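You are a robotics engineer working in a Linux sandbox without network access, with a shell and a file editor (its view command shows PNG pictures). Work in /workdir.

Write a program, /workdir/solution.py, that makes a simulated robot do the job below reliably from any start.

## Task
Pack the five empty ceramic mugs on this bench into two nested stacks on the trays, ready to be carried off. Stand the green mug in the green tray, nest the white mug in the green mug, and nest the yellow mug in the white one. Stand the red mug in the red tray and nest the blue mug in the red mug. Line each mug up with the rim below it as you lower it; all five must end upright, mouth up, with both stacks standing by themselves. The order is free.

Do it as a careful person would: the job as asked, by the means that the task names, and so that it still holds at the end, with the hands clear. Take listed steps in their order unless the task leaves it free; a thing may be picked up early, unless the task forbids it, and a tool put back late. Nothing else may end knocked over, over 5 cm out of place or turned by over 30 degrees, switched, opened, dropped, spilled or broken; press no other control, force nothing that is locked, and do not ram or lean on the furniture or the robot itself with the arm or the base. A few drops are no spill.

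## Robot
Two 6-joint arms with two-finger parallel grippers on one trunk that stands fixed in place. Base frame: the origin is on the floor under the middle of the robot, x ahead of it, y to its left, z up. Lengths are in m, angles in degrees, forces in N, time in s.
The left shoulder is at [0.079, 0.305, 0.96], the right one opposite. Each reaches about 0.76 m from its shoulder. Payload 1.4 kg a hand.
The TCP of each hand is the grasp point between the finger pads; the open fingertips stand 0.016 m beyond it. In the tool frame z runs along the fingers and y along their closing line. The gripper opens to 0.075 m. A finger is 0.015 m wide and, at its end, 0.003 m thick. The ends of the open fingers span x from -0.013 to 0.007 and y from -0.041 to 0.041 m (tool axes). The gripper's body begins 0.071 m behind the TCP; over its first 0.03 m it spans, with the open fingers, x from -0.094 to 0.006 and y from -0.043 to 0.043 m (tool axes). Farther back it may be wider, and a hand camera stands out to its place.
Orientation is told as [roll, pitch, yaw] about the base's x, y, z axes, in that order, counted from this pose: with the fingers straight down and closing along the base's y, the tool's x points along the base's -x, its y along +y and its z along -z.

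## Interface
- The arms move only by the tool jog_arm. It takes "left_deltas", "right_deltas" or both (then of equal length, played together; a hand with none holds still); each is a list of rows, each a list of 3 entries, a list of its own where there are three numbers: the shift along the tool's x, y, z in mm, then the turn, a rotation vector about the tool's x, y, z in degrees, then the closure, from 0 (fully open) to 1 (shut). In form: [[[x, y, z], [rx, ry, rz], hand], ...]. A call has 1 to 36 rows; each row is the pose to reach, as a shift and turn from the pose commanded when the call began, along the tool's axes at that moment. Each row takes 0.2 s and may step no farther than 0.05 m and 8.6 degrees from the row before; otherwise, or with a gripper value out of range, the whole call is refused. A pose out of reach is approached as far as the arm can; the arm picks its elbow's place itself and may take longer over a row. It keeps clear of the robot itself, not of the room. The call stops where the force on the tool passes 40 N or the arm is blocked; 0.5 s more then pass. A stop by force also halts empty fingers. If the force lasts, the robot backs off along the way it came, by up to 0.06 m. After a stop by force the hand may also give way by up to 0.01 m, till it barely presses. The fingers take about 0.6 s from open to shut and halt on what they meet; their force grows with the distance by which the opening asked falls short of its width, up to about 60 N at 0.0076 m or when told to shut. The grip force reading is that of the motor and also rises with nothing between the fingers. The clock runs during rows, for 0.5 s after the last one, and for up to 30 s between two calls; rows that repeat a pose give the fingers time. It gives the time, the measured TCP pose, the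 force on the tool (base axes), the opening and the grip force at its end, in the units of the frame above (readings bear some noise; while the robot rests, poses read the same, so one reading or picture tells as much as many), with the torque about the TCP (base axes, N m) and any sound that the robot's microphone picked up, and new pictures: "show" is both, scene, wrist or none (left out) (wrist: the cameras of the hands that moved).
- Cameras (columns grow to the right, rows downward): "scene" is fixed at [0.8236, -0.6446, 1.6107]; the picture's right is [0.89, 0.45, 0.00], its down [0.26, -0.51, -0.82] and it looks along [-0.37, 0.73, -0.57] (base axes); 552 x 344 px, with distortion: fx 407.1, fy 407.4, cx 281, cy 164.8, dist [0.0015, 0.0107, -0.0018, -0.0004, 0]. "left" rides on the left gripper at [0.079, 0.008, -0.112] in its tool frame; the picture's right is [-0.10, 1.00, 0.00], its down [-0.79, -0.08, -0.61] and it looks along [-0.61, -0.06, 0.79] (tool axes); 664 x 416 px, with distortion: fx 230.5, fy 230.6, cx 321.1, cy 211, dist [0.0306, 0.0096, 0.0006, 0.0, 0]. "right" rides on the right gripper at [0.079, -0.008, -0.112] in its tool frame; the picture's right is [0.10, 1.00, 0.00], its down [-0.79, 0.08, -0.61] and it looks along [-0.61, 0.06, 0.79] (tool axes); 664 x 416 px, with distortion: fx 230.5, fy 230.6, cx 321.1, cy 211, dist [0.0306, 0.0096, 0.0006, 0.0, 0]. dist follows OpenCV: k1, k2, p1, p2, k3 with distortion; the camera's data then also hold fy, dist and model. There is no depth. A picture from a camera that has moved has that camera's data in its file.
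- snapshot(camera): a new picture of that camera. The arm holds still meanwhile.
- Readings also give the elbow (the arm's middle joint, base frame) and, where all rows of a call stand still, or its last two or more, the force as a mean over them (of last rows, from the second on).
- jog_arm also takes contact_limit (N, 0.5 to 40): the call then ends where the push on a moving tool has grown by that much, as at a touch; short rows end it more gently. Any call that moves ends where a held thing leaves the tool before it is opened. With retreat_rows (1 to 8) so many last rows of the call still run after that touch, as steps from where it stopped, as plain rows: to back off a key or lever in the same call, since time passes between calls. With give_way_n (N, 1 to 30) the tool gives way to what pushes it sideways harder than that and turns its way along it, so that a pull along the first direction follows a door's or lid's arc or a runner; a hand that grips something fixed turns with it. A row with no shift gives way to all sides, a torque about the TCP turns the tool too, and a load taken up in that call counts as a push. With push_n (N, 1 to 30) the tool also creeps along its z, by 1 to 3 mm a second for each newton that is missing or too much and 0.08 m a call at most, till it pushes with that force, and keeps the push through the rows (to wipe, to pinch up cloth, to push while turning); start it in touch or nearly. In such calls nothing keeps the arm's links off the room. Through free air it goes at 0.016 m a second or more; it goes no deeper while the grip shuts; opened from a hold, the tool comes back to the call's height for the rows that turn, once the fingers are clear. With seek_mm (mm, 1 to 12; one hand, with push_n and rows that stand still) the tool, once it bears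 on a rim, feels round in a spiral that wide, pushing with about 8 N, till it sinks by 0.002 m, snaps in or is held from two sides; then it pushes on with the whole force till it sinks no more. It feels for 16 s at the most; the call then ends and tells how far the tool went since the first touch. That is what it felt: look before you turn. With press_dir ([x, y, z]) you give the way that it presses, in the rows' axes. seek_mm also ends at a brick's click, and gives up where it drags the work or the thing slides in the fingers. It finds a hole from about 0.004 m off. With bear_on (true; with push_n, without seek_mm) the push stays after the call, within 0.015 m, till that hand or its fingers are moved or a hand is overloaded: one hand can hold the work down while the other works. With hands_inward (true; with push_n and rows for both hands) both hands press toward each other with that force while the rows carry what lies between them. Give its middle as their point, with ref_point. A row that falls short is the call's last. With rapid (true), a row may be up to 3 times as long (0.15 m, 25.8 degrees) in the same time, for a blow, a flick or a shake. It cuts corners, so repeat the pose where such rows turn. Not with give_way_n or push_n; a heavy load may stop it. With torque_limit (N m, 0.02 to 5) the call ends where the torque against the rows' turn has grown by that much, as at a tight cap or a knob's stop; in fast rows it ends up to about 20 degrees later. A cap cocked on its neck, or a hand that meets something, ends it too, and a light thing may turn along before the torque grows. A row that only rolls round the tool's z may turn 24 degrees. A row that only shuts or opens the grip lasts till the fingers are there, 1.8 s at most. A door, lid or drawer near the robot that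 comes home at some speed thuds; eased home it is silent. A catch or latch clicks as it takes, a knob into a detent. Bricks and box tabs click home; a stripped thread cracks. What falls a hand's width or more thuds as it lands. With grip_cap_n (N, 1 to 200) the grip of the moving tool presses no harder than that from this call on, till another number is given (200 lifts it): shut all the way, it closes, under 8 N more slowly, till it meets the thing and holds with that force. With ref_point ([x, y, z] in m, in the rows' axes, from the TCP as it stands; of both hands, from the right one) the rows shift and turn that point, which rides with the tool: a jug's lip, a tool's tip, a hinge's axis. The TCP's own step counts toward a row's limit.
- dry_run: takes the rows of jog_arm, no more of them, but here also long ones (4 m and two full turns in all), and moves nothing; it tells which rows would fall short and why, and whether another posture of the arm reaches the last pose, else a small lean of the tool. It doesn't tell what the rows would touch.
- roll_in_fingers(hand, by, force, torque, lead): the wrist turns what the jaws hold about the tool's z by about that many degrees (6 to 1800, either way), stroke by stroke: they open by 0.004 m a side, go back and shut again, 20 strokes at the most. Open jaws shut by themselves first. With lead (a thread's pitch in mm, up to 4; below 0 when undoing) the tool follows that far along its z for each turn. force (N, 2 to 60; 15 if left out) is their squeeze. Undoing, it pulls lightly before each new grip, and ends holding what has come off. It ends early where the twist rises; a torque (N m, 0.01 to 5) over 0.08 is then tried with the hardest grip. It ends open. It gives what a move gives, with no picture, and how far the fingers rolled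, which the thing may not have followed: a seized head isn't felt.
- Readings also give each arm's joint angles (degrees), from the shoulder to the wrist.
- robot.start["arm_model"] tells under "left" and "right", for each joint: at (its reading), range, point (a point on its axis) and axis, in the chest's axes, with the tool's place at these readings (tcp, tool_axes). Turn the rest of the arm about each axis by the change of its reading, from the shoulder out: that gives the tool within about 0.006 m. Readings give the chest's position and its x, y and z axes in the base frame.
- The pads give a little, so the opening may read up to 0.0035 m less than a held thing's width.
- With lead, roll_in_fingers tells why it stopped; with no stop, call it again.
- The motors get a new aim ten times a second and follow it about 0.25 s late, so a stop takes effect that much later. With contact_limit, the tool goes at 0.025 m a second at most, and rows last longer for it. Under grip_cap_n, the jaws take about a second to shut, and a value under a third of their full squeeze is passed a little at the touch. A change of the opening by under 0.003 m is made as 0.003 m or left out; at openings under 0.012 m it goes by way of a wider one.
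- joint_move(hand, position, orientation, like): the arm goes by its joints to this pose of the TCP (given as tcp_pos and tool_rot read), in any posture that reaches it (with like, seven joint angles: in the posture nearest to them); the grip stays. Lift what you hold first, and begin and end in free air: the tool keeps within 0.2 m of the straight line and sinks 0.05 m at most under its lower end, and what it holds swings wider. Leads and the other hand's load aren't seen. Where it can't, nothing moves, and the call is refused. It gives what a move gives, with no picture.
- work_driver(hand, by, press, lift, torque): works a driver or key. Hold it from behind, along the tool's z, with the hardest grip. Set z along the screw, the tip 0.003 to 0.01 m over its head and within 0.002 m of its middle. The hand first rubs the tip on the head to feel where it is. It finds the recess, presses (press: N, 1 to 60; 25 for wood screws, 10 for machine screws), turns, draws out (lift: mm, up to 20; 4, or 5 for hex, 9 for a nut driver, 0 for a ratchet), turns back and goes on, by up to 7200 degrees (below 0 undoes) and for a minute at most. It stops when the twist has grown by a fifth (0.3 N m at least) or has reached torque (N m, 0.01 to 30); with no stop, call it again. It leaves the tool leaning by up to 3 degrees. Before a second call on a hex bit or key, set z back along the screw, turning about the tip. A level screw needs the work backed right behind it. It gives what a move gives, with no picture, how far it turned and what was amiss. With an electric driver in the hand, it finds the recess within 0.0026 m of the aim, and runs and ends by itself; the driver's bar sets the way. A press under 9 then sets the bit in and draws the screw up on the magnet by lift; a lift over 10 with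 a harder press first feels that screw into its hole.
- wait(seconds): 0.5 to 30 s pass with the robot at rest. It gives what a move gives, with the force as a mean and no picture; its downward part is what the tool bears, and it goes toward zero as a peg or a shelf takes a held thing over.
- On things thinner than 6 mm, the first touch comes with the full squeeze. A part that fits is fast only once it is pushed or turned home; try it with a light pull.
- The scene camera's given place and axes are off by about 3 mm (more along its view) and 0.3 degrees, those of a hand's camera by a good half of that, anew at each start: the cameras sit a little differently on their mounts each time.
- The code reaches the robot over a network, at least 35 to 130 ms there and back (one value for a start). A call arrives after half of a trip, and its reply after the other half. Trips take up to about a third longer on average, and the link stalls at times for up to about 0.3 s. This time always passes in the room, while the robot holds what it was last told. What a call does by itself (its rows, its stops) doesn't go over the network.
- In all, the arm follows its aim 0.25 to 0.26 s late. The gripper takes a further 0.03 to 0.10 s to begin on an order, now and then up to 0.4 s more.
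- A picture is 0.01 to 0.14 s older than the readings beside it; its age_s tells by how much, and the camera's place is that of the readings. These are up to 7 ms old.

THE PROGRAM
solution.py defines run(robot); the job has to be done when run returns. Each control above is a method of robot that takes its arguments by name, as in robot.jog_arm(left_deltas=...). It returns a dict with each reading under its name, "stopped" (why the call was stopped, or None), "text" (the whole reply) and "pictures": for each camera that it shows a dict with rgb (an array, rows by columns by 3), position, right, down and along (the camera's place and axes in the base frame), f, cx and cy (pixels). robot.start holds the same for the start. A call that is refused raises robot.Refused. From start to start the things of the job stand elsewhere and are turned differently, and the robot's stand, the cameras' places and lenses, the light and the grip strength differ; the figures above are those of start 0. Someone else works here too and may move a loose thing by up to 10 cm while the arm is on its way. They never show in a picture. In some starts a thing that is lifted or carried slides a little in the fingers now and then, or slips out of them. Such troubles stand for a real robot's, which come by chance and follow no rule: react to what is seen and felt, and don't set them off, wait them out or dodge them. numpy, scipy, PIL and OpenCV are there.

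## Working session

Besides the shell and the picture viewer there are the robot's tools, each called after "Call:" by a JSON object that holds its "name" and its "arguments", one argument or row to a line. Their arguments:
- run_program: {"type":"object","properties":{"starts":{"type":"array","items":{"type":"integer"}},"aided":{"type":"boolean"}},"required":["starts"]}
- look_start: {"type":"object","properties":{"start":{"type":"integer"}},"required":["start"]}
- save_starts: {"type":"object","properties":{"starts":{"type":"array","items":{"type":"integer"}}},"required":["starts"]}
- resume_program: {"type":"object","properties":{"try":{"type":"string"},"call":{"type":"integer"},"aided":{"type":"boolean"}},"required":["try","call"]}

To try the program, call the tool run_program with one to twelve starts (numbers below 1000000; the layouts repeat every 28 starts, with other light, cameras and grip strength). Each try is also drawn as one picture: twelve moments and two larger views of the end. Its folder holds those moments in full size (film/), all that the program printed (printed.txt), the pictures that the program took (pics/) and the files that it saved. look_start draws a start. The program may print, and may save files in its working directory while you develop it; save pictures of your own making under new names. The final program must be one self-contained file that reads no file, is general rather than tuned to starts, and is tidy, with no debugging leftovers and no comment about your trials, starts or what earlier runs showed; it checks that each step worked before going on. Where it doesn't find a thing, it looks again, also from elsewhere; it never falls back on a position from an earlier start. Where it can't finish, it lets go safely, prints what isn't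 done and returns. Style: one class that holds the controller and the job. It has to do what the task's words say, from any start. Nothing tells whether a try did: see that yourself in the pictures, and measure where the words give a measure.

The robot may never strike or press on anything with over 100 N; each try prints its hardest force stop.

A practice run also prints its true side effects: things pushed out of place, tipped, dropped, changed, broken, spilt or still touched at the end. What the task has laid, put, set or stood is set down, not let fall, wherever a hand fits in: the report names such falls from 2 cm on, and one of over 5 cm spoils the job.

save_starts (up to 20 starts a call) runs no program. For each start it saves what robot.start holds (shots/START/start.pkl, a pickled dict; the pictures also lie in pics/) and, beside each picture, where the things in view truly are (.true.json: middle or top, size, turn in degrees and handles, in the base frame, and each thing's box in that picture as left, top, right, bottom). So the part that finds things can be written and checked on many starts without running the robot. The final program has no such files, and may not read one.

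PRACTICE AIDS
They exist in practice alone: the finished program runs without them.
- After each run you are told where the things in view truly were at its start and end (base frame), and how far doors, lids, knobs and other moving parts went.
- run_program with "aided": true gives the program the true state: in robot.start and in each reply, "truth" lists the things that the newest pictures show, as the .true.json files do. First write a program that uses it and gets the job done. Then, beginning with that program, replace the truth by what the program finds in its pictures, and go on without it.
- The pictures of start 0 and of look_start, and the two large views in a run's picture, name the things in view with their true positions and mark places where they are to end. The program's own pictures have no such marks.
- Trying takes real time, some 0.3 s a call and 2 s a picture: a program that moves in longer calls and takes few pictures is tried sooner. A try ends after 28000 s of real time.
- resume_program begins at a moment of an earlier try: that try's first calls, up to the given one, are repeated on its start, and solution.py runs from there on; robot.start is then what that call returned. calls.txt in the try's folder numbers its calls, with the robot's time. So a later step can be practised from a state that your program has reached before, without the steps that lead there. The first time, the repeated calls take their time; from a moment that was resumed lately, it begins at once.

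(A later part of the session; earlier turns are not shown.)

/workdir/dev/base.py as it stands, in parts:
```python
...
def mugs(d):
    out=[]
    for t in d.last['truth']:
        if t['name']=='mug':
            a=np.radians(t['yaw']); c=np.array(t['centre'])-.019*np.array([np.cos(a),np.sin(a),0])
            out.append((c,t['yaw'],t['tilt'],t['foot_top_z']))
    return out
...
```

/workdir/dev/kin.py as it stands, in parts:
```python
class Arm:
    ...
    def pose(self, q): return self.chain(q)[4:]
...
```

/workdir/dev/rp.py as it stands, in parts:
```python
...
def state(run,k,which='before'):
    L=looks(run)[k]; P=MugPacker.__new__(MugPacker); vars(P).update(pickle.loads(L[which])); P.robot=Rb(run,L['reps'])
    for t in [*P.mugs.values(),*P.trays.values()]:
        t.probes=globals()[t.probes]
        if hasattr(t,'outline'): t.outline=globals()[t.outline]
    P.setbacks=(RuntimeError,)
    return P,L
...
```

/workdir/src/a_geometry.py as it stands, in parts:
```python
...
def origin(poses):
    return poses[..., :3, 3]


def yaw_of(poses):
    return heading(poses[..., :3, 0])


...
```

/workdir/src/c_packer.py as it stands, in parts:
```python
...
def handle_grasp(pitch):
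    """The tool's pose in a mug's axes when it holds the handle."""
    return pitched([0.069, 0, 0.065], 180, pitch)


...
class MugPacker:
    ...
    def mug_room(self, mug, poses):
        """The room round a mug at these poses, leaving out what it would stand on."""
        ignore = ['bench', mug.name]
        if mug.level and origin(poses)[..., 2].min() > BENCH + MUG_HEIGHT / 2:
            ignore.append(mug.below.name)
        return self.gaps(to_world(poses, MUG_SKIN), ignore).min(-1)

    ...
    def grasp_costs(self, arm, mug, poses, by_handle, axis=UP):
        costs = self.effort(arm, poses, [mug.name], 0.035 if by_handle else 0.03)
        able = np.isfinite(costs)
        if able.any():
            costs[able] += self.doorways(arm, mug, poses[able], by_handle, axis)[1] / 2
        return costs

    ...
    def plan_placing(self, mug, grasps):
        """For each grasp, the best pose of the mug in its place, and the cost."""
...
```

Call:
{"name": "run_program", "arguments": {
  "starts": [14,112,114,115,116,118,119,120,121],
  "aided": true
}}

```text
start 14: the program ran to its end; ended at 203 s after 132 calls; force stops 0; side effects: none; picture: runs/030_start14/film.png
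truly, at the start (base frame, m): mug middle [0.434, 0.108, 0.927], turned 118.0 degrees; passed tray top [0.715, 0.044, 0.883], turned 19.0 degrees; mug middle [0.553, 0.367, 0.927], turned -173.0 degrees; mug middle [0.499, -0.083, 0.927], turned -18.0 degrees; mug middle [0.444, -0.251, 0.927], turned -100.0 degrees; repair tray top [0.714, -0.227, 0.883], turned -5.0 degrees; mug middle [0.528, -0.406, 0.927], turned -75.0 degrees; record bench beige drawer middle [0.555, 0.305, 0.757], slid to 0.0 (shut 0.0, open 0.34); record bench black drawer middle [0.555, -0.275, 0.757], slid to 0.0 (shut 0.0, open 0.34); velvet brush middle [0.507, 0.605, 0.896], turned -90.0 degrees; record cleaner pump button middle [0.682, 0.225, 1.014], slid to -0.0 (shut 0.0, open 0.003); repair tray middle [0.714, -0.227, 0.895], turned -5.0 degrees
truly, at the end (base frame, m): mug middle [0.687, 0.05, 0.931], turned 164.0 degrees; passed tray top [0.715, 0.044, 0.883], turned 19.0 degrees; mug middle [0.553, 0.367, 0.927], turned -173.0 degrees; mug middle [0.499, -0.083, 0.927], turned -18.0 degrees; mug middle [0.692, -0.228, 0.931], turned -173.0 degrees; repair tray top [0.714, -0.227, 0.883], turned -5.0 degrees; mug middle [0.528, -0.406, 0.927], turned -75.0 degrees; record cleaner vacuum switch middle [0.672, 0.285, 1.022], turned to -0.0 degrees (shut 0.0, open 50.0); record cleaner pump button middle [0.682, 0.225, 1.014], slid to -0.0 (shut 0.0, open 0.003); velvet brush middle [0.507, 0.605, 0.896], turned -90.0 degrees; record cleaner motor switch middle [0.672, 0.555, 1.022], turned to -0.0 degrees (shut 0.0, open 50.0); record bench beige drawer middle [0.555, 0.305, 0.757], slid to 0.0 (shut 0.0, open 0.34); record bench black drawer middle [0.555, -0.275, 0.757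], slid to 0.0 (shut 0.0, open 0.34); velvet lips middle [0.761, 0.225, 1.034], slid to -0.0 (shut 0.0, open 0.005); repair tray middle [0.714, -0.227, 0.895], turned -5.0 degrees
truly, parts that move: record bench beige drawer slides from 0 (shut) to 340 (open) mm: 0 at the start, 0 to 0 on the way, 0 at the end; record bench black drawer slides from 0 (shut) to 340 (open) mm: 0 at the start, 0 to 0 on the way, 0 at the end; record cleaner pump button slides from 0 (shut) to 3 (open) mm: -0 at the start, -0 to -0 on the way, -0 at the end; record cleaner vacuum switch turns from 0 (shut) to 50 (open) degrees: -0 at the start, -0 to -0 on the way, -0 at the end; record cleaner motor switch turns from 0 (shut) to 50 (open) degrees: -0 at the start, -0 to -0 on the way, -0 at the end; velvet lips slides from 0 (shut) to 5 (open) mm: -0 at the start, -0 to -0 on the way, -0 at the end; suction wand turns from 0 (shut) to 85 (open) degrees: 0 at the start, 0 to 0 on the way, 0 at the end; record cleaner platter turns from 0 (shut) to 360 (open) degrees: 0 at the start, 0 to 0 on the way, 0 at the end
Setback with the blue mug: there is no room to take it
Setback with the white mug: there is no room to take it
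Setback with the blue mug: there is no room to take it
Setback with the white mug: there is no room to take it
Setback with the blue mug: there is no room to take it
Setback with the white mug: there is no room to take it
Setback with the blue mug: there is no room to take it
Setback with the white mug: there is no room to take it
Setback with the blue mug: there is no room to take it
Setback with the white mug: there is no room to take it
Setback with the blue mug: there is no room to take it
Setback with the white mug: there is no room to take it
Setback with the blue mug: there is no room to take it
Setback with the white mug: there is no room to take it
Setback with the blue mug: there is no room to take it
Setback with the white mug: there is no room to take it
Not in place: white mug, yellow mug, blue mug

start 112: the program ran to its end; ended at 624 s after 316 calls; force stops 0; side effects: none; picture: runs/030_start112/film.png
truly, at the start (base frame, m): mug middle [0.44, 0.273, 0.927], turned -4.0 degrees; passed tray top [0.682, 0.371, 0.883], turned -22.0 degrees; mug middle [0.452, 0.528, 0.927], turned 114.0 degrees; mug middle [0.514, 0.151, 0.927], turned 154.0 degrees; mug middle [0.458, -0.044, 0.927], turned 53.0 degrees; repair tray top [0.745, 0.04, 0.883], turned -7.0 degrees; mug middle [0.665, -0.141, 0.927], turned 86.0 degrees; record bench beige drawer middle [0.555, 0.605, 0.757], slid to 0.0 (shut 0.0, open 0.34); passed tray middle [0.682, 0.371, 0.895], turned -22.0 degrees; record bench black drawer middle [0.555, 0.025, 0.757], slid to 0.0 (shut 0.0, open 0.34); record cleaner pump button middle [0.682, 0.525, 1.014], slid to -0.0 (shut 0.0, open 0.003)
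truly, at the end (base frame, m): mug middle [0.67, 0.372, 0.931], turned -172.0 degrees; passed tray top [0.682, 0.371, 0.883], turned -21.0 degrees; mug middle [0.67, 0.372, 1.023], turned -171.0 degrees; mug middle [0.67, 0.371, 1.114], turned -172.0 degrees; mug middle [0.698, 0.018, 0.931], turned -153.0 degrees; repair tray top [0.745, 0.04, 0.883], turned -7.0 degrees; mug middle [0.698, 0.018, 1.023], turned -153.0 degrees; record cleaner pump button middle [0.682, 0.525, 1.014], slid to -0.0 (shut 0.0, open 0.003); passed tray middle [0.682, 0.371, 0.895], turned -21.0 degrees; record cleaner vacuum switch middle [0.672, 0.585, 1.022], turned to -0.0 degrees (shut 0.0, open 50.0)
truly, parts that move: record bench beige drawer slides from 0 (shut) to 340 (open) mm: 0 at the start, 0 to 0 on the way, 0 at the end; record bench black drawer slides from 0 (shut) to 340 (open) mm: 0 at the start, 0 to 0 on the way, 0 at the end; record cleaner pump button slides from 0 (shut) to 3 (open) mm: -0 at the start, -0 to -0 on the way, -0 at the end; record cleaner vacuum switch turns from 0 (shut) to 50 (open) degrees: -0 at the start, -0 to -0 on the way, -0 at the end; velvet lips slides from 0 (shut) to 5 (open) mm: -0 at the start, -0 to -0 on the way, -0 at the end; suction wand turns from 0 (shut) to 85 (open) degrees: 0 at the start, 0 to 0 on the way, 0 at the end; record cleaner platter turns from 0 (shut) to 360 (open) degrees: 0 at the start, 0 to 0 on the way, 0 at the end; record cleaner motor switch turns from 0 (shut) to 50 (open) degrees: -0 at the start, -0 to -0 on the way, -0 at the end
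Both stacks stand.

start 114: the program ran to its end; ended at 1178 s after 328 calls; force stops 0; side effects: mug2 broken; picture: runs/030_start114/film.png
truly, at the start (base frame, m): mug middle [0.541, 0.065, 0.927], turned -65.0 degrees; passed tray top [0.806, 0.082, 0.883], turned 0.0 degrees; mug middle [0.615, 0.248, 0.927], turned -6.0 degrees; mug middle [0.617, -0.096, 0.927], turned -175.0 degrees; mug middle [0.533, -0.242, 0.927], turned 103.0 degrees; repair tray top [0.732, -0.253, 0.883], turned 178.0 degrees; mug middle [0.568, -0.467, 0.927], turned 163.0 degrees; record bench beige drawer middle [0.655, 0.405, 0.757], slid to 0.0 (shut 0.0, open 0.34); record bench black drawer middle [0.655, -0.175, 0.757], slid to 0.0 (shut 0.0, open 0.34); repair tray middle [0.732, -0.253, 0.895], turned 178.0 degrees; record cleaner pump button middle [0.782, 0.325, 1.014], slid to -0.0 (shut 0.0, open 0.003)
truly, at the end (base frame, m): mug middle [0.774, 0.092, 0.931], turned 160.0 degrees; passed tray top [0.806, 0.082, 0.883], turned 0.0 degrees; mug middle [178.917, 11.086, -59.986], turned 176.0 degrees; mug middle [0.617, -0.096, 0.927], turned -175.0 degrees; mug middle [0.714, -0.255, 0.931], turned -177.0 degrees; repair tray top [0.732, -0.253, 0.883], turned 178.0 degrees; mug middle [0.714, -0.255, 1.023], turned -176.0 degrees
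truly, parts that move: record bench beige drawer slides from 0 (shut) to 340 (open) mm: 0 at the start, 0 to 0 on the way, 0 at the end; record bench black drawer slides from 0 (shut) to 340 (open) mm: 0 at the start, 0 to 0 on the way, 0 at the end; record cleaner pump button slides from 0 (shut) to 3 (open) mm: -0 at the start, -0 to -0 on the way, -0 at the end; record cleaner vacuum switch turns from 0 (shut) to 50 (open) degrees: -0 at the start, -0 to -0 on the way, -0 at the end; velvet lips slides from 0 (shut) to 5 (open) mm: -0 at the start, -0 to -0 on the way, -0 at the end; suction wand turns from 0 (shut) to 85 (open) degrees: 0 at the start, 0 to 0 on the way, 0 at the end; record cleaner motor switch turns from 0 (shut) to 50 (open) degrees: -0 at the start, -0 to -0 on the way, -0 at the end; record cleaner platter turns from 0 (shut) to 360 (open) degrees: 0 at the start, 0 to 0 on the way, 0 at the end
Setback with the white mug: it cannot be set down as planned
Setback with the white mug: it has slipped out of the fingers
Setback with the white mug: no free path
Setback with the white mug: no free path
Setback with the white mug: no free path
Setback with the white mug: no free path
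Setback with the white mug: no free path
Setback with the white mug: no free path
Not in place: white mug, yellow mug

start 115: the program ran to its end; ended at 1461 s after 572 calls; force stops 0; side effects: none; picture: runs/030_start115/film.png
truly, at the start (base frame, m): mug middle [0.399, 0.224, 0.927], turned 23.0 degrees; passed tray top [0.699, 0.223, 0.883], turned -96.0 degrees; mug middle [0.507, 0.368, 0.927], turned -53.0 degrees; mug middle [0.437, 0.099, 0.927], turned 18.0 degrees; mug middle [0.474, -0.046, 0.927], turned -73.0 degrees; repair tray top [0.701, -0.036, 0.883], turned 20.0 degrees; mug middle [0.508, -0.218, 0.927], turned 93.0 degrees; record bench beige drawer middle [0.505, 0.655, 0.757], slid to 0.0 (shut 0.0, open 0.34); record bench black drawer middle [0.505, 0.075, 0.757], slid to 0.0 (shut 0.0, open 0.34); record cleaner pump button middle [0.632, 0.575, 1.014], slid to -0.0 (shut 0.0, open 0.003); passed tray middle [0.699, 0.223, 0.895], turned -96.0 degrees
truly, at the end (base frame, m): mug middle [0.687, 0.221, 0.931], turned 172.0 degrees; passed tray top [0.699, 0.223, 0.883], turned -97.0 degrees; mug middle [0.687, 0.221, 1.023], turned 173.0 degrees; mug middle [0.69, 0.222, 1.115], turned 172.0 degrees; mug middle [0.685, -0.039, 0.931], turned -158.0 degrees; repair tray top [0.701, -0.036, 0.883], turned 20.0 degrees; mug middle [0.685, -0.039, 1.023], turned -159.0 degrees; record cleaner pump button middle [0.632, 0.575, 1.014], slid to -0.0 (shut 0.0, open 0.003); passed tray middle [0.699, 0.223, 0.895], turned -97.0 degrees; record cleaner vacuum switch middle [0.622, 0.635, 1.022], turned to -0.0 degrees (shut 0.0, open 50.0)
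truly, parts that move: record bench beige drawer slides from 0 (shut) to 340 (open) mm: 0 at the start, 0 to 0 on the way, 0 at the end; record bench black drawer slides from 0 (shut) to 340 (open) mm: 0 at the start, 0 to 0 on the way, 0 at the end; record cleaner pump button slides from 0 (shut) to 3 (open) mm: -0 at the start, -0 to -0 on the way, -0 at the end; record cleaner vacuum switch turns from 0 (shut) to 50 (open) degrees: -0 at the start, -0 to -0 on the way, -0 at the end; velvet lips slides from 0 (shut) to 5 (open) mm: -0 at the start, -0 to -0 on the way, -0 at the end; suction wand turns from 0 (shut) to 85 (open) degrees: 0 at the start, 0 to 0 on the way, 0 at the end
Setback with the red mug: it has slipped out of the fingers
Setback with the white mug: it has slipped out of the fingers
Setback with the white mug: it has not stayed in its place
Setback with the yellow mug: the mug below has left its place
Setback with the white mug: it has not stayed in its place
Both stacks stand.

start 116: the program ran to its end; ended at 679 s after 298 calls; force stops 0; side effects: none; picture: runs/030_start116/film.png
truly, at the start (base frame, m): mug middle [0.435, 0.046, 0.927], turned 7.0 degrees; passed tray top [0.695, 0.096, 0.883], turned 149.0 degrees; mug middle [0.472, 0.202, 0.927], turned -14.0 degrees; mug middle [0.498, -0.092, 0.927], turned 3.0 degrees; mug middle [0.488, -0.259, 0.927], turned -177.0 degrees; repair tray top [0.788, -0.232, 0.883], turned -1.0 degrees; mug middle [0.503, -0.396, 0.927], turned 97.0 degrees; record bench beige drawer middle [0.555, 0.405, 0.757], slid to 0.0 (shut 0.0, open 0.34); record bench black drawer middle [0.555, -0.175, 0.757], slid to 0.0 (shut 0.0, open 0.34); record cleaner pump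 button middle [0.682, 0.325, 1.014], slid to -0.0 (shut 0.0, open 0.003); passed tray middle [0.695, 0.096, 0.895], turned 149.0 degrees; velvet brush middle [0.507, 0.705, 0.896], turned -90.0 degrees
truly, at the end (base frame, m): mug middle [0.671, 0.097, 0.931], turned 173.0 degrees; passed tray top [0.695, 0.096, 0.883], turned 149.0 degrees; mug middle [0.671, 0.099, 1.023], turned 163.0 degrees; mug middle [0.672, 0.097, 1.114], turned 167.0 degrees; mug middle [0.758, -0.234, 0.931], turned -175.0 degrees; repair tray top [0.788, -0.232, 0.883], turned -1.0 degrees; mug middle [0.758, -0.235, 1.023], turned -175.0 degrees; record cleaner vacuum switch middle [0.672, 0.385, 1.022], turned to -0.0 degrees (shut 0.0, open 50.0); record cleaner pump button middle [0.682, 0.325, 1.014], slid to -0.0 (shut 0.0, open 0.003); velvet lips middle [0.761, 0.325, 1.034], slid to -0.0 (shut 0.0, open 0.005); record bench black drawer middle [0.555, -0.175, 0.757], slid to 0.0 (shut 0.0, open 0.34); record bench beige drawer middle [0.555, 0.405, 0.757], slid to 0.0 (shut 0.0, open 0.34)
truly, parts that move: record bench beige drawer slides from 0 (shut) to 340 (open) mm: 0 at the start, 0 to 0 on the way, 0 at the end; record bench black drawer slides from 0 (shut) to 340 (open) mm: 0 at the start, 0 to 0 on the way, 0 at the end; record cleaner pump button slides from 0 (shut) to 3 (open) mm: -0 at the start, -0 to -0 on the way, -0 at the end; velvet lips slides from 0 (shut) to 5 (open) mm: -0 at the start, -0 to -0 on the way, -0 at the end; record cleaner vacuum switch turns from 0 (shut) to 50 (open) degrees: -0 at the start, -0 to -0 on the way, -0 at the end; suction wand turns from 0 (shut) to 85 (open) degrees: 0 at the start, 0 to 0 on the way, 0 at the end
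Both stacks stand.

start 118: the program ran to its end; ended at 917 s after 359 calls; force stops 0; side effects: none; picture: runs/030_start118/film.png
truly, at the start (base frame, m): mug middle [0.397, 0.252, 0.927], turned 180.0 degrees; passed tray top [0.6, 0.131, 0.883], turned 0.0 degrees; mug middle [0.524, 0.294, 0.927], turned -69.0 degrees; mug middle [0.452, -0.049, 0.927], turned 176.0 degrees; mug middle [0.404, -0.231, 0.927], turned -143.0 degrees; repair tray top [0.639, -0.167, 0.883], turned -93.0 degrees; mug middle [0.558, -0.339, 0.927], turned 0.0 degrees; record bench beige drawer middle [0.505, 0.555, 0.757], slid to 0.0 (shut 0.0, open 0.34); passed tray middle [0.6, 0.131, 0.895], turned 0.0 degrees; repair tray middle [0.639, -0.167, 0.895], turned -93.0 degrees; record bench black drawer middle [0.505, -0.025, 0.757], slid to 0.0 (shut 0.0, open 0.34)
truly, at the end (base frame, m): mug middle [0.582, 0.13, 0.931], turned 163.0 degrees; passed tray top [0.6, 0.131, 0.883], turned 0.0 degrees; mug middle [0.582, 0.129, 1.023], turned 164.0 degrees; mug middle [0.582, 0.127, 1.115], turned 163.0 degrees; mug middle [0.636, -0.176, 0.931], turned -152.0 degrees; repair tray top [0.639, -0.167, 0.883], turned -93.0 degrees; mug middle [0.635, -0.172, 1.023], turned -168.0 degrees; record cleaner pump button middle [0.632, 0.475, 1.014], slid to -0.0 (shut 0.0, open 0.003); passed tray middle [0.6, 0.131, 0.895], turned 0.0 degrees; record cleaner vacuum switch middle [0.622, 0.535, 1.022], turned to -0.0 degrees (shut 0.0, open 50.0); repair tray middle [0.639, -0.167, 0.895], turned -93.0 degrees; velvet lips middle [0.711, 0.475, 1.034], slid to -0.0 (shut 0.0, open 0.005); suction wand middle [0.75, 0.476, 1.043], turned to 0.0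 degrees (shut 0.0, open 85.0)
truly, parts that move: record bench beige drawer slides from 0 (shut) to 340 (open) mm: 0 at the start, 0 to 0 on the way, 0 at the end; record bench black drawer slides from 0 (shut) to 340 (open) mm: 0 at the start, 0 to 0 on the way, 0 at the end; suction wand turns from 0 (shut) to 85 (open) degrees: 0 at the start, 0 to 0 on the way, 0 at the end; record cleaner pump button slides from 0 (shut) to 3 (open) mm: -0 at the start, -0 to -0 on the way, -0 at the end; record cleaner vacuum switch turns from 0 (shut) to 50 (open) degrees: -0 at the start, -0 to -0 on the way, -0 at the end; velvet lips slides from 0 (shut) to 5 (open) mm: -0 at the start, -0 to -0 on the way, -0 at the end
Setback with the blue mug: it has slipped out of the fingers
Setback with the blue mug: it has slipped out of the fingers
Both stacks stand.

start 119: the program ran to its end; ended at 1059 s after 401 calls; force stops 0; side effects: none; picture: runs/030_start119/film.png
truly, at the start (base frame, m): mug middle [0.46, 0.165, 0.927], turned 79.0 degrees; passed tray top [0.666, 0.128, 0.883], turned 179.0 degrees; mug middle [0.587, 0.313, 0.927], turned -78.0 degrees; mug middle [0.452, 0.009, 0.927], turned -65.0 degrees; mug middle [0.453, -0.135, 0.927], turned 167.0 degrees; repair tray top [0.681, -0.061, 0.883], turned -176.0 degrees; mug middle [0.649, -0.422, 0.927], turned 16.0 degrees; record bench beige drawer middle [0.555, 0.455, 0.757], slid to 0.0 (shut 0.0, open 0.34); record bench black drawer middle [0.555, -0.125, 0.757], slid to 0.0 (shut 0.0, open 0.34); passed tray middle [0.666, 0.128, 0.895], turned 179.0 degrees; repair tray middle [0.681, -0.061, 0.895], turned -176.0 degrees
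truly, at the end (base frame, m): mug middle [0.65, 0.128, 0.931], turned 163.0 degrees; passed tray top [0.666, 0.128, 0.883], turned 179.0 degrees; mug middle [0.65, 0.128, 1.023], turned 163.0 degrees; mug middle [0.649, 0.126, 1.115], turned 164.0 degrees; mug middle [0.667, -0.068, 0.931], turned -161.0 degrees; repair tray top [0.681, -0.061, 0.883], turned -176.0 degrees; mug middle [0.668, -0.068, 1.023], turned -159.0 degrees; record cleaner pump button middle [0.682, 0.375, 1.014], slid to -0.0 (shut 0.0, open 0.003); record cleaner vacuum switch middle [0.672, 0.435, 1.022], turned to -0.0 degrees (shut 0.0, open 50.0); velvet lips middle [0.761, 0.375, 1.034], slid to -0.0 (shut 0.0, open 0.005); passed tray middle [0.666, 0.128, 0.895], turned 179.0 degrees
truly, parts that move: record bench beige drawer slides from 0 (shut) to 340 (open) mm: 0 at the start, 0 to 0 on the way, 0 at the end; record bench black drawer slides from 0 (shut) to 340 (open) mm: 0 at the start, 0 to 0 on the way, 0 at the end; record cleaner vacuum switch turns from 0 (shut) to 50 (open) degrees: -0 at the start, -0 to -0 on the way, -0 at the end; record cleaner pump button slides from 0 (shut) to 3 (open) mm: -0 at the start, -0 to -0 on the way, -0 at the end; velvet lips slides from 0 (shut) to 5 (open) mm: -0 at the start, -0 to -0 on the way, -0 at the end; suction wand turns from 0 (shut) to 85 (open) degrees: 0 at the start, 0 to 0 on the way, 0 at the end; record cleaner platter turns from 0 (shut) to 360 (open) degrees: 0 at the start, 0 to 0 on the way, 0 at the end; record cleaner motor switch turns from 0 (shut) to 50 (open) degrees: -0 at the start, -0 to -0 on the way, -0 at the end
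Setback with the blue mug: it has slipped out of the fingers
Setback with the yellow mug: it has slipped out of the fingers
Both stacks stand.

start 120: the program ran to its end; ended at 770 s after 328 calls; force stops 0; side effects: none; picture: runs/030_start120/film.png
truly, at the start (base frame, m): mug middle [0.429, 0.263, 0.927], turned 92.0 degrees; passed tray top [0.65, 0.192, 0.884], turned 0.0 degrees; mug middle [0.579, 0.454, 0.927], turned 22.0 degrees; mug middle [0.463, 0.05, 0.927], turned 102.0 degrees; mug middle [0.496, -0.141, 0.927], turned 50.0 degrees; repair tray top [0.693, -0.056, 0.883], turned -96.0 degrees; mug middle [0.565, -0.382, 0.927], turned 99.0 degrees; record bench beige drawer middle [0.555, 0.405, 0.757], slid to 0.0 (shut 0.0, open 0.34); record bench black drawer middle [0.555, -0.175, 0.757], slid to 0.0 (shut 0.0, open 0.34); velvet brush middle [0.507, 0.705, 0.896], turned -90.0 degrees; passed tray middle [0.65, 0.192, 0.896], turned 0.0 degrees; record cleaner pump button middle [0.682, 0.325, 1.014], slid to -0.0 (shut 0.0, open 0.003)
truly, at the end (base frame, m): mug middle [0.641, 0.196, 0.933], turned 169.0 degrees; passed tray top [0.65, 0.192, 0.884], turned 0.0 degrees; mug middle [0.641, 0.194, 1.024], turned 171.0 degrees; mug middle [0.641, 0.193, 1.116], turned 169.0 degrees; mug middle [0.69, -0.069, 0.931], turned -142.0 degrees; repair tray top [0.693, -0.056, 0.883], turned -95.0 degrees; mug middle [0.687, -0.063, 1.023], turned -161.0 degrees; record cleaner vacuum switch middle [0.672, 0.385, 1.022], turned to -0.0 degrees (shut 0.0, open 50.0); record cleaner pump button middle [0.682, 0.325, 1.014], slid to -0.0 (shut 0.0, open 0.003); passed tray middle [0.65, 0.192, 0.896], turned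 0.0 degrees; record bench beige drawer middle [0.555, 0.405, 0.757], slid to 0.0 (shut 0.0, open 0.34); record bench black drawer middle [0.555, -0.175, 0.757], slid to 0.0 (shut 0.0, open 0.34)
truly, parts that move: record bench beige drawer slides from 0 (shut) to 340 (open) mm: 0 at the start, 0 to 0 on the way, 0 at the end; record bench black drawer slides from 0 (shut) to 340 (open) mm: 0 at the start, 0 to 0 on the way, 0 at the end; record cleaner pump button slides from 0 (shut) to 3 (open) mm: -0 at the start, -0 to -0 on the way, -0 at the end; record cleaner vacuum switch turns from 0 (shut) to 50 (open) degrees: -0 at the start, -0 to -0 on the way, -0 at the end; velvet lips slides from 0 (shut) to 5 (open) mm: -0 at the start, -0 to -0 on the way, -0 at the end; suction wand turns from 0 (shut) to 85 (open) degrees: 0 at the start, 0 to 0 on the way, 0 at the end; record cleaner platter turns from 0 (shut) to 360 (open) degrees: 0 at the start, 0 to 0 on the way, 0 at the end; record cleaner motor switch turns from 0 (shut) to 50 (open) degrees: -0 at the start, -0 to -0 on the way, -0 at the end
Both stacks stand.

start 121: the program ran to its end; ended at 916 s after 374 calls; force stops 0; side effects: none; picture: runs/030_start121/film.png
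truly, at the start (base frame, m): mug middle [0.432, 0.247, 0.927], turned 160.0 degrees; passed tray top [0.703, 0.272, 0.883], turned 75.0 degrees; mug middle [0.507, 0.524, 0.927], turned -162.0 degrees; mug middle [0.406, 0.076, 0.927], turned -95.0 degrees; mug middle [0.399, -0.131, 0.927], turned -100.0 degrees; repair tray top [0.732, -0.094, 0.883], turned -174.0 degrees; mug middle [0.484, -0.314, 0.927], turned -143.0 degrees; record bench beige drawer middle [0.505, 0.555, 0.757], slid to 0.0 (shut 0.0, open 0.34); record bench black drawer middle [0.505, -0.025, 0.757], slid to 0.0 (shut 0.0, open 0.34); record cleaner pump button middle [0.632, 0.475, 1.014], slid to -0.0 (shut 0.0, open 0.003); passed tray middle [0.703, 0.272, 0.895], turned 75.0 degrees
truly, at the end (base frame, m): mug middle [0.692, 0.262, 0.931], turned -154.0 degrees; passed tray top [0.703, 0.272, 0.883], turned 75.0 degrees; mug middle [0.69, 0.27, 1.023], turned 178.0 degrees; mug middle [0.69, 0.271, 1.114], turned 177.0 degrees; mug middle [0.734, -0.095, 0.931], turned -162.0 degrees; repair tray top [0.732, -0.094, 0.883], turned -174.0 degrees; mug middle [0.734, -0.095, 1.023], turned -163.0 degrees; record cleaner pump button middle [0.632, 0.475, 1.014], slid to -0.0 (shut 0.0, open 0.003); record cleaner vacuum switch middle [0.622, 0.535, 1.022], turned to -0.0 degrees (shut 0.0, open 50.0); velvet lips middle [0.711, 0.475, 1.034], slid to -0.0 (shut 0.0, open 0.005); passed tray middle [0.703, 0.272, 0.895], turned 75.0 degrees; suction wand middle [0.75, 0.476, 1.043], turned to 0.0 degrees (shut 0.0, open 85.0)
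truly, parts that move: record bench beige drawer slides from 0 (shut) to 340 (open) mm: 0 at the start, 0 to 0 on the way, 0 at the end; record bench black drawer slides from 0 (shut) to 340 (open) mm: 0 at the start, 0 to 0 on the way, 0 at the end; record cleaner pump button slides from 0 (shut) to 3 (open) mm: -0 at the start, -0 to -0 on the way, -0 at the end; suction wand turns from 0 (shut) to 85 (open) degrees: 0 at the start, 0 to 0 on the way, 0 at the end; record cleaner vacuum switch turns from 0 (shut) to 50 (open) degrees: -0 at the start, -0 to -0 on the way, -0 at the end; velvet lips slides from 0 (shut) to 5 (open) mm: -0 at the start, -0 to -0 on the way, -0 at the end; record cleaner motor switch turns from 0 (shut) to 50 (open) degrees: -0 at the start, -0 to -0 on the way, -0 at the end; record cleaner platter turns from 0 (shut) to 360 (open) degrees: 0 at the start, 0 to 0 on the way, 0 at the end
Setback with the yellow mug: the mug below has left its place
Both stacks stand.
```

```bash
cd /workdir; cp -r src old/src_030; head -60 runs/030_start14/log.txt; echo ======; cat runs/030_start114/log.txt | sed -n '1,200p' | cut -c1-220 | tail -90
```

```text
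  7 survey#0 5s g118/201 w72/104 y170/224 r127/150 b86/102
  7 advance red
 10  look#1 1s
 14  look#2 1s
 14  pick right handle pitch 45 at [ 44.7 -23.4] yaw -99 to [ 71.4 -23. ] yaw -174
 18   look#3 1s red~19mm/1° held w13.8 tilt1.3 z19 e95/118 pitch45
 21  look#4 3s red~267mm/75° held w13.8 tilt0.7 z49 e66/121 pitch45
 21  set_down 
 24   lower 
 26   let_go 
 30   look#5 4s red~4mm/3°
 30 advance blue
     ! advance there is no room to take it
 30 empty_hand 
 30 empty_hand 
 35 review#6 2s g114/199 w72/114 y184/234 r125/222P b92/113
 35 advance green
 38  look#7 2s
 42  look#8 3s
 42  pick left handle pitch 55 at [44.3  9. ] yaw 120 to [70.3  4.5] yaw 164
 46   look#9 3s green~10mm/6° held w13.9 tilt6.0 z4 e69/109 pitch62
 49  look#10 5s green~273mm/44° held w13.9 tilt0.8 z61 e70/116 pitch62
 49  set_down 
 51   lower 
 53   let_go 
 57   look#11 3s green~4mm/0°
 57 advance white
     ! advance there is no room to take it
 57 empty_hand 
 57 empty_hand 
 62 review#12 3s g139/226P w72/114 y180/233 r125/220P b93/113
 62 advance blue
     ! advance there is no room to take it
 62 empty_hand 
 62 empty_hand 
 67 review#13 3s g138/226P w73/114 y176/230 r125/220P b92/113
 67 advance white
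     ! advance there is no room to take it
 67 empty_hand 
 67 empty_hand 
 72 review#14 3s g140/226P w74/114 y176/229 r126/220P b92/112
 72 advance blue
     ! advance there is no room to take it
 72 empty_hand 
 72 empty_hand 
 77 review#15 2s g137/226P w73/114 y179/229 r124/220P b92/113
 77 advance white
     ! advance there is no room to take it
 77 empty_hand 
 77 empty_hand 
 82 review#16 3s g137/226P w72/114 y177/230 r123/220P b92/112
 82 advance blue
     ! advance there is no room to take it
 82 empty_hand 
 82 empty_hand 
 87 review#17 4s g136/226P w71/114 y180/229 r124/220P b92/112
 87 advance white
     ! advance there is no room to take it
 87 empty_hand 
 87 empty_hand 
======
 98   let_go 
103   look#20 5s blue-seat [-0.7 -0.3 -2. ] t0.6
103 advance green
107  look#21 5s
112  look#22 5s
112  pick left rim pitch 35 at [53.7  8.2] yaw -66 to [53.7  8.1] yaw -145
116   look#23 5s green~24mm/2° held w5.8 tilt1.5 z24 e90/136 pitch35
119  look#24 4s green~6mm/78° held w5.8 tilt1.7 z22 e84/132 pitch35
119  set_down 
121   lower 
123   let_go 
127   look#25 4s green~7mm/3°
127 advance green
130  look#26 3s
134  look#27 1s
134  pick left handle pitch 65 at [54.4  8.1] yaw -145 to [78.7  8.5] yaw 164
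138   look#28 1s green~14mm/1° held w13.8 tilt1.4 z14 e86/120 pitch65
141  look#29 7s green~239mm/51° held w13.8 tilt1.8 z48 e85/123 pitch66
141  set_down 
143   lower 
145   let_go 
149   look#30 8s green~6mm/3°
149 advance white
152  look#31 4s
156  look#32 1s
156  pick left rim pitch 55 at [60.  24.9] yaw 0 to [54.7 21. ] yaw -130
160   look#33 3s white~18mm/3° held w7.3 tilt3.0 z16 e90/124 pitch53
     ! advance it cannot be set down as planned
160 empty_hand 
163  look#34 4s white~27mm/0° held w7.3 tilt3.0 z43 e88/121 pitch53
163  put_aside 
164   set_down 
166    lower 
168    let_go 
172    look#35 6s white~13mm/18°
172 empty_hand 
177 review#36 5s g133/219P w177/240 y171/242 r76/161P b151/189P
177 advance white
180  look#37 4s
185  look#38 3s
185  pick left rim pitch 45 at [60.4 25.4] yaw -81 to [58.2 25. ] yaw -170
189   look#39 5s white~29mm/2° held w6.4 tilt2.1 z29 e95/141 pitch43
193  look#40 5s white~32mm/89° held w6.4 tilt1.9 z8 e78/137 pitch43
193  set_down 
195   lower 
197   let_go 
201   look#41 6s white~4mm/9°
201 advance white
204  look#42 5s
208  look#43 6s
208  pick left handle pitch 75 at [58.6 25.2] yaw -176 to [79.3  8.7] yaw 164
212   look#44 5s white~11mm/3° held w13.8 tilt2.7 z9 e82/132 pitch76
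212  nest 
   STOP 213 stopped in row 8 (left hand): the held thing left the tool; the commanded pose is now the measured one
      ! nest it has slipped out of the fingers
     ! advance it has slipped out of the fingers
214 empty_hand 
217 empty_hand 
232 review#45 180s g121/202P w25/100F84 y134/201 r54/137P b104/133P
232 advance white
     ! advance no free path
233 empty_hand 
233 empty_hand 
248 review#46 165s g121/201P w26/99F83 y137/202 r56/139P b105/133P
248 advance white
     ! advance no free path
249 empty_hand 
249 empty_hand 
264 review#47 116s g125/204P w25/100F83 y131/202 r55/138P b104/132P
264 advance white
     ! advance no free path
265 empty_hand 
265 empty_hand 
280 review#48 122s g122/202P w26/100F83 y136/202 r56/139P b104/133P
280 advance white
     ! advance no free path
281 empty_hand 
281 empty_hand 
296 review#49 109s g122/204P w26/99F83 y134/203 r57/140P b104/133P
296 advance white
     ! advance no free path
297 empty_hand 
297 empty_hand 
312 review#50 115s g119/202P w26/98F83 y136/202 r56/139P b105/132P
312 advance white
     ! advance no free path
313 empty_hand 
313 empty_hand 
328 review#51 118s g122/204P w26/100F82 y133/201 r55/139P b104/132P
end 328 None 2610s cpu 1102s
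```

View /workdir/runs/030_start114/film.png

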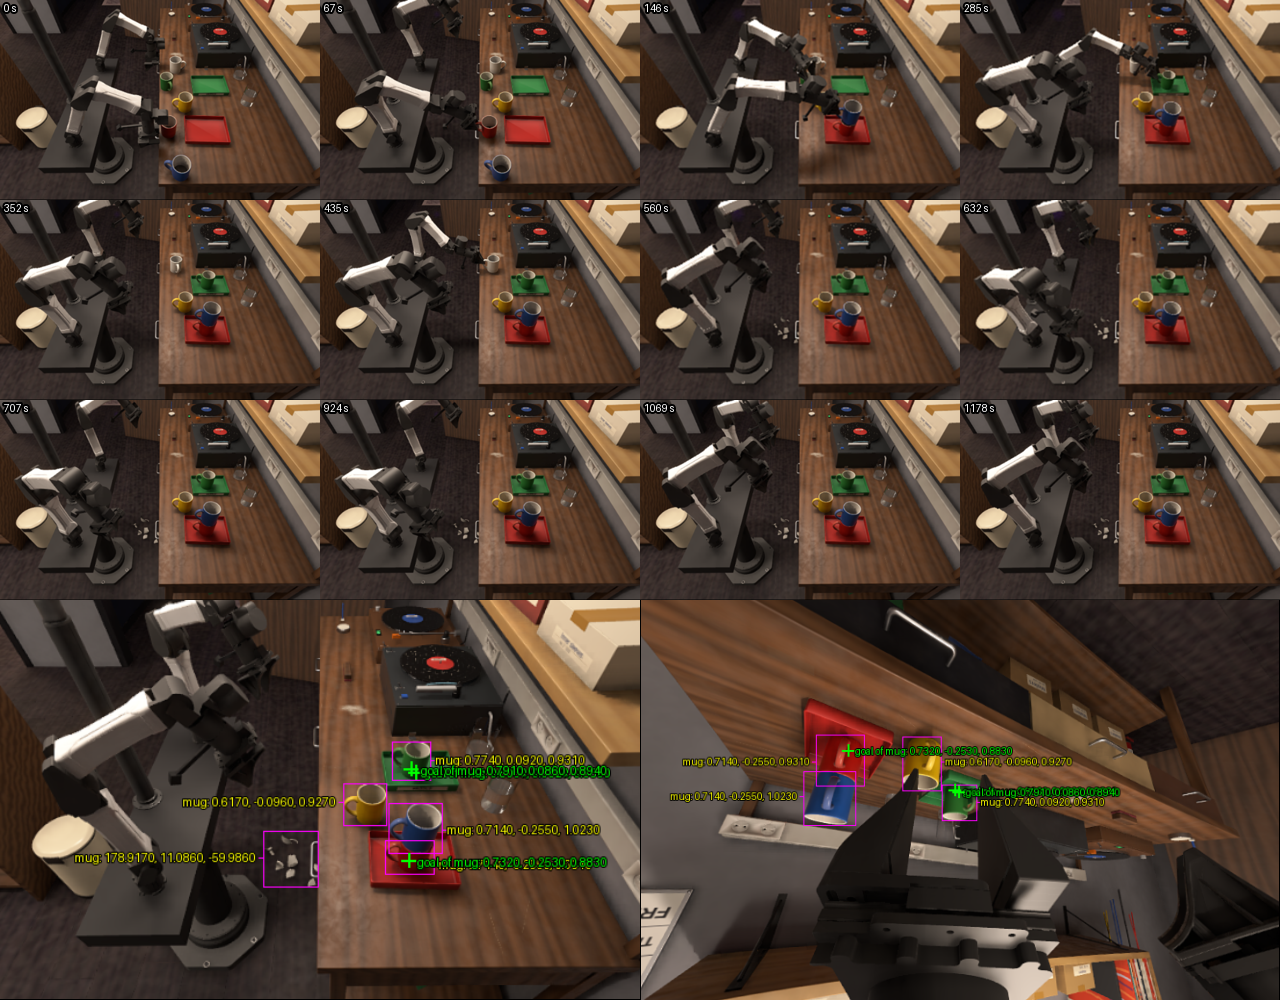

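```bash
cd /workdir && grep -l "held thing left" runs/*/log.txt | while read f; do grep -n -B4 -A8 "held thing left" $f | grep -E "pick|STOP|review" | cut -c1-150 | sed "s|^|$(echo $f | cut -d/ -f2) |"; done; cat dev/bench.py | head -30
```

```text
018_start6 60-152  pick left handle pitch 55 at [51.3 31.4] yaw -147 to [59.8 13.3] yaw 163
018_start6 62:   STOP 157 stopped in row 19 (left hand): the held thing left the tool; the commanded pose is now the measured one
018_start6 65-174  review#33 6s
018_start6 68-189  review#34 5s white~3mm/0°
018_start6 71-204  review#35 5s
019_start12 37- 84  pick right handle pitch 75 at [ 53.6 -30.7] yaw -174 to [76.8 -2.9] yaw -159
019_start12 38:   STOP 86 stopped in row 6 (right hand): the held thing left the tool; the commanded pose is now the measured one
019_start12 39:      ! pick stopped in row 6 (right hand): the held thing left the tool; the commanded pose is now the measured one
019_start12 42- 93  review#20 2s
019_start12 46-100  pick left rim pitch 35 at [53.5 21.4] yaw 90 to [54.4 36.7] yaw 173
019_start15 5- 16  pick right rim pitch 25 at [42.7 -4.4] yaw -51 to [42.7 -4.7] yaw -130
019_start15 7:   STOP 21 stopped in row 6 (right hand): the held thing left the tool; the commanded pose is now the measured one
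019_start15 10- 28  review#4 2s
019_start15 14- 36  pick left rim pitch 25 at [47.1 27.4] yaw 99 to [47.  27.6] yaw 177
020_start6 9:   STOP 24 stopped in row 2 (left hand): the held thing left the tool; the commanded pose is now the measured one
020_start6 14- 30 review#4 8s white~14mm/13° g116/232P w138/157F90 y158/227 r39/161P b150/176P
020_start6 20:   STOP 48 stopped in row 27 (left hand): the held thing left the tool; the commanded pose is now the measured one
020_start6 25- 54 review#8 8s white~40mm/44° g117/232P w131/146F91 y154/225 r34/156P b150/174P
023_start18 5- 14  pick right rim pitch 25 at [ 46.2 -18.8] yaw -63 to [ 46.2 -18.9] yaw -150
023_start18 7:   STOP 19 stopped in row 7 (right hand): the held thing left the tool; the commanded pose is now the measured one
023_start18 11- 27 review#4 8s g141/200 w123/189 y135/228 r109/148F0 b88/138
029_start114 62-161  pick left rim pitch 55 at [60.  24.9] yaw 0 to [54.7 21. ] yaw -130
029_start114 63:   STOP 163 stopped in row 7 (left hand): the held thing left the tool; the commanded pose is now the measured one
029_start114 64-      ! pick it has slipped out of the fingers
029_start114 68-172 review#34 3s g46/78P white? y38/76 r29/56P b38/61P
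029_start115 15- 39  pick right handle pitch 55 at [46.5 -4. ] yaw -126 to [70.4 -4.2] yaw -158
029_start115 17:   STOP 44 stopped in row 7 (right hand): the held thing left the tool; the commanded pose is now the measured one
029_start115 21- 53 review#9 4s g70/103 w52/82 y91/132 red? b39/63
029_start119 73-187  pick left handle pitch 55 at [57.  33.3] yaw -156 to [67.1 11.8] yaw 163
029_start119 76:   STOP 192 stopped in row 7 (left hand): the held thing left the tool; the commanded pose is now the measured one
029_start119 81-201 review#41 7s g57/98P white? y43/78 r24/62P b50/66P
029_start121 41-110  pick left handle pitch 55 at [51.8 52.8] yaw -162 to [69.7 27.4] yaw 178
029_start121 44:   STOP 115 stopped in row 7 (left hand): the held thing left the tool; the commanded pose is now the measured one
029_start121 49-124 review#24 3s g70/136P white? y46/70 r11/38P b32/66P
029_start14 5- 13  pick right handle pitch 45 at [ 44.7 -23.4] yaw -99 to [ 71.4 -23. ] yaw -174
029_start14 7:   STOP 18 stopped in row 6 (right hand): the held thing left the tool; the commanded pose is now the measured one
029_start14 11- 27 review#4 2s g31/66 w55/85 y59/72 red? b56/84
030_start114 86-208  pick left handle pitch 75 at [58.6 25.2] yaw -176 to [79.3  8.7] yaw 164
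030_start114 89:   STOP 213 stopped in row 8 (left hand): the held thing left the tool; the commanded pose is now the measured one
030_start114 94-232 review#45 180s g121/202P w25/100F84 y134/201 r54/137P b104/133P
030_start115 15- 38  pick right handle pitch 55 at [46.6 -4. ] yaw -129 to [70.4 -4.2] yaw -164
030_start115 17:   STOP 43 stopped in row 7 (right hand): the held thing left the tool; the commanded pose is now the measured one
030_start115 21- 52 review#9 14s g66/124 w109/158 y140/200 r116/154F90 b118/169
030_start115 25- 59  pick left rim pitch 25 at [38.3 21.1] yaw 24 to [42.9 23.8] yaw 155
030_start115 55-132  pick left handle pitch 55 at [46.5 35.7] yaw -166 to [70.6 21.4] yaw 172
030_start115 58:   STOP 137 stopped in row 7 (left hand): the held thing left the tool; the commanded pose is now the measured one
030_start115 63-146 review#28 30s g130/227P w96/154F0 y135/195 r111/145F90 b101/158
030_start118 15- 38  pick right rim pitch 35 at [ 54.7 -33.5] yaw -3 to [ 46.5 -33.4] yaw 115
030_start118 17:   STOP 43 stopped in row 23 (right hand): the held thing left the tool; the commanded pose is now the measured one
030_start118 21- 52 review#9 16s g99/150 w97/171 y112/162 r100/209P b114/142F0
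030_start118 25- 61  pick left handle pitch 55 at [41.9 25.8] yaw 180 to [60.7 13.4] yaw 163
030_start118 89-248  pick right handle pitch 55 at [ 46.8 -33.6] yaw 157 to [ 66.1 -16. ] yaw -167
030_start118 92:   STOP 253 stopped in row 8 (right hand): the held thing left the tool; the commanded pose is now the measured one
030_start118 97-262 review#50 45s g72/178P w81/141P y128/178P r113/221P b51/94F91
030_start119 25- 63  pick right handle pitch 55 at [ 49.4 -43.2] yaw 100 to [68.5 -6.5] yaw -159
030_start119 28:   STOP 68 stopped in row 7 (right hand): the held thing left the tool; the commanded pose is now the measured one
030_start119 33- 77 review#14 13s g123/177 w132/198 y167/240 r145/246P b105/160F89
030_start119 94-228  pick left handle pitch 65 at [46.1  5. ] yaw -158 to [66.8 11.7] yaw 163
030_start119 97:   STOP 233 stopped in row 6 (left hand): the held thing left the tool; the commanded pose is now the measured one
030_start119 102-242 review#49 34s g78/185P w141/180P y153/229F2 r138/246P b108/154F89
"""errors of logged looks against the truth"""
import sys; sys.path.insert(0,'/workdir/dev')
from rp import *
import os
COL=['green','white','yellow','red','blue']
_T={}
def true_track(run):
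    """per look: colour -> truth entry (identified by continuity with the estimates)"""
    if run in _T: return _T[run]
    from scipy.optimize import linear_sum_assignment as lsa
    out=[]
    for k,L in enumerate(looks(run)):
        P,_=state(run,k,'after'); T=[]
        for n,c,r in L['reps'][-3:]:
            for t in r.get('truth',[]):
                if t['name']=='mug' and all(length(np.array(t['centre'])-u['centre'])>.01 for u in T): T.append(t)
        cs=[c for c in COL if P.mugs[c].pose is not None]
        if not T or not cs: out.append({}); continue
        est=np.array([to_world(P.mugs[c].pose,np.array([[.0188,0,.0475]]))[0] for c in cs])
        D=length(est[:,None]-np.array([t['centre'] for t in T]))
        i,j=lsa(D); out.append({cs[a]:T[b] for a,b in zip(i,j) if D[a,b]<.13})
    _T[run]=out; return out
def true_mid(t):
    c=np.array(t['centre']); h=np.array(t['handles'][0])-c if t.get('handles') else None
    if t.get('tilt',0)<3 or h is None: return c-.0188*toward(t['yaw'])
    # handle point lies level with the centre in the mug's frame (about)
    return c-.0188*unit(h)
def errors(P,T):
    E={}
    for c,t in T.items():
```

```bash
cd /workdir && cat > /tmp/u.py <<'E'
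import sys; sys.path.insert(0,'/workdir/dev')
from rp import *
np.set_printoptions(precision=3)
P,L=state('030_start14',12,'after')
print(P.front,P.machine)
for m in P.things: print(m.name,origin(m.pose),yaw_of(m.pose))
for c in('blue','white'):
    mug=P.mugs[c]
    pitches = np.arange(45, 86, 5); grasps = handle_grasp(pitches)
    goals, later = P.plan_placing(mug, grasps); print(later, P.grasp_costs(mug.arm, mug, mug.pose @ grasps, True))
    print(P.mug_room(mug,mug.pose[None]))
E
python3 /tmp/u.py
```

```text
0.3800000000000001 [0.65 0.15]
green tray [0.717 0.043 0.88 ] 18.699812532809784
red tray [ 0.714 -0.23   0.88 ] -5.469612747217081
green mug [0.705 0.042 0.883] 164.34033715817498
white mug [ 0.523 -0.391  0.88 ] -74.99999999795075
yellow mug [ 0.483 -0.081  0.88 ] -18.00000000501855
red mug [ 0.71  -0.229  0.884] -170.92320718410167
blue mug [ 0.523 -0.391  0.88 ] -80.99999998792948
[  inf 4.545 0.    0.    0.    0.    0.    0.    0.   ] [inf inf inf inf inf inf inf inf inf]
[-0.007]
[  inf   inf   inf 0.657 0.    0.    0.    0.    0.   ] [inf inf inf inf inf inf inf inf inf]
[-0.007]
```

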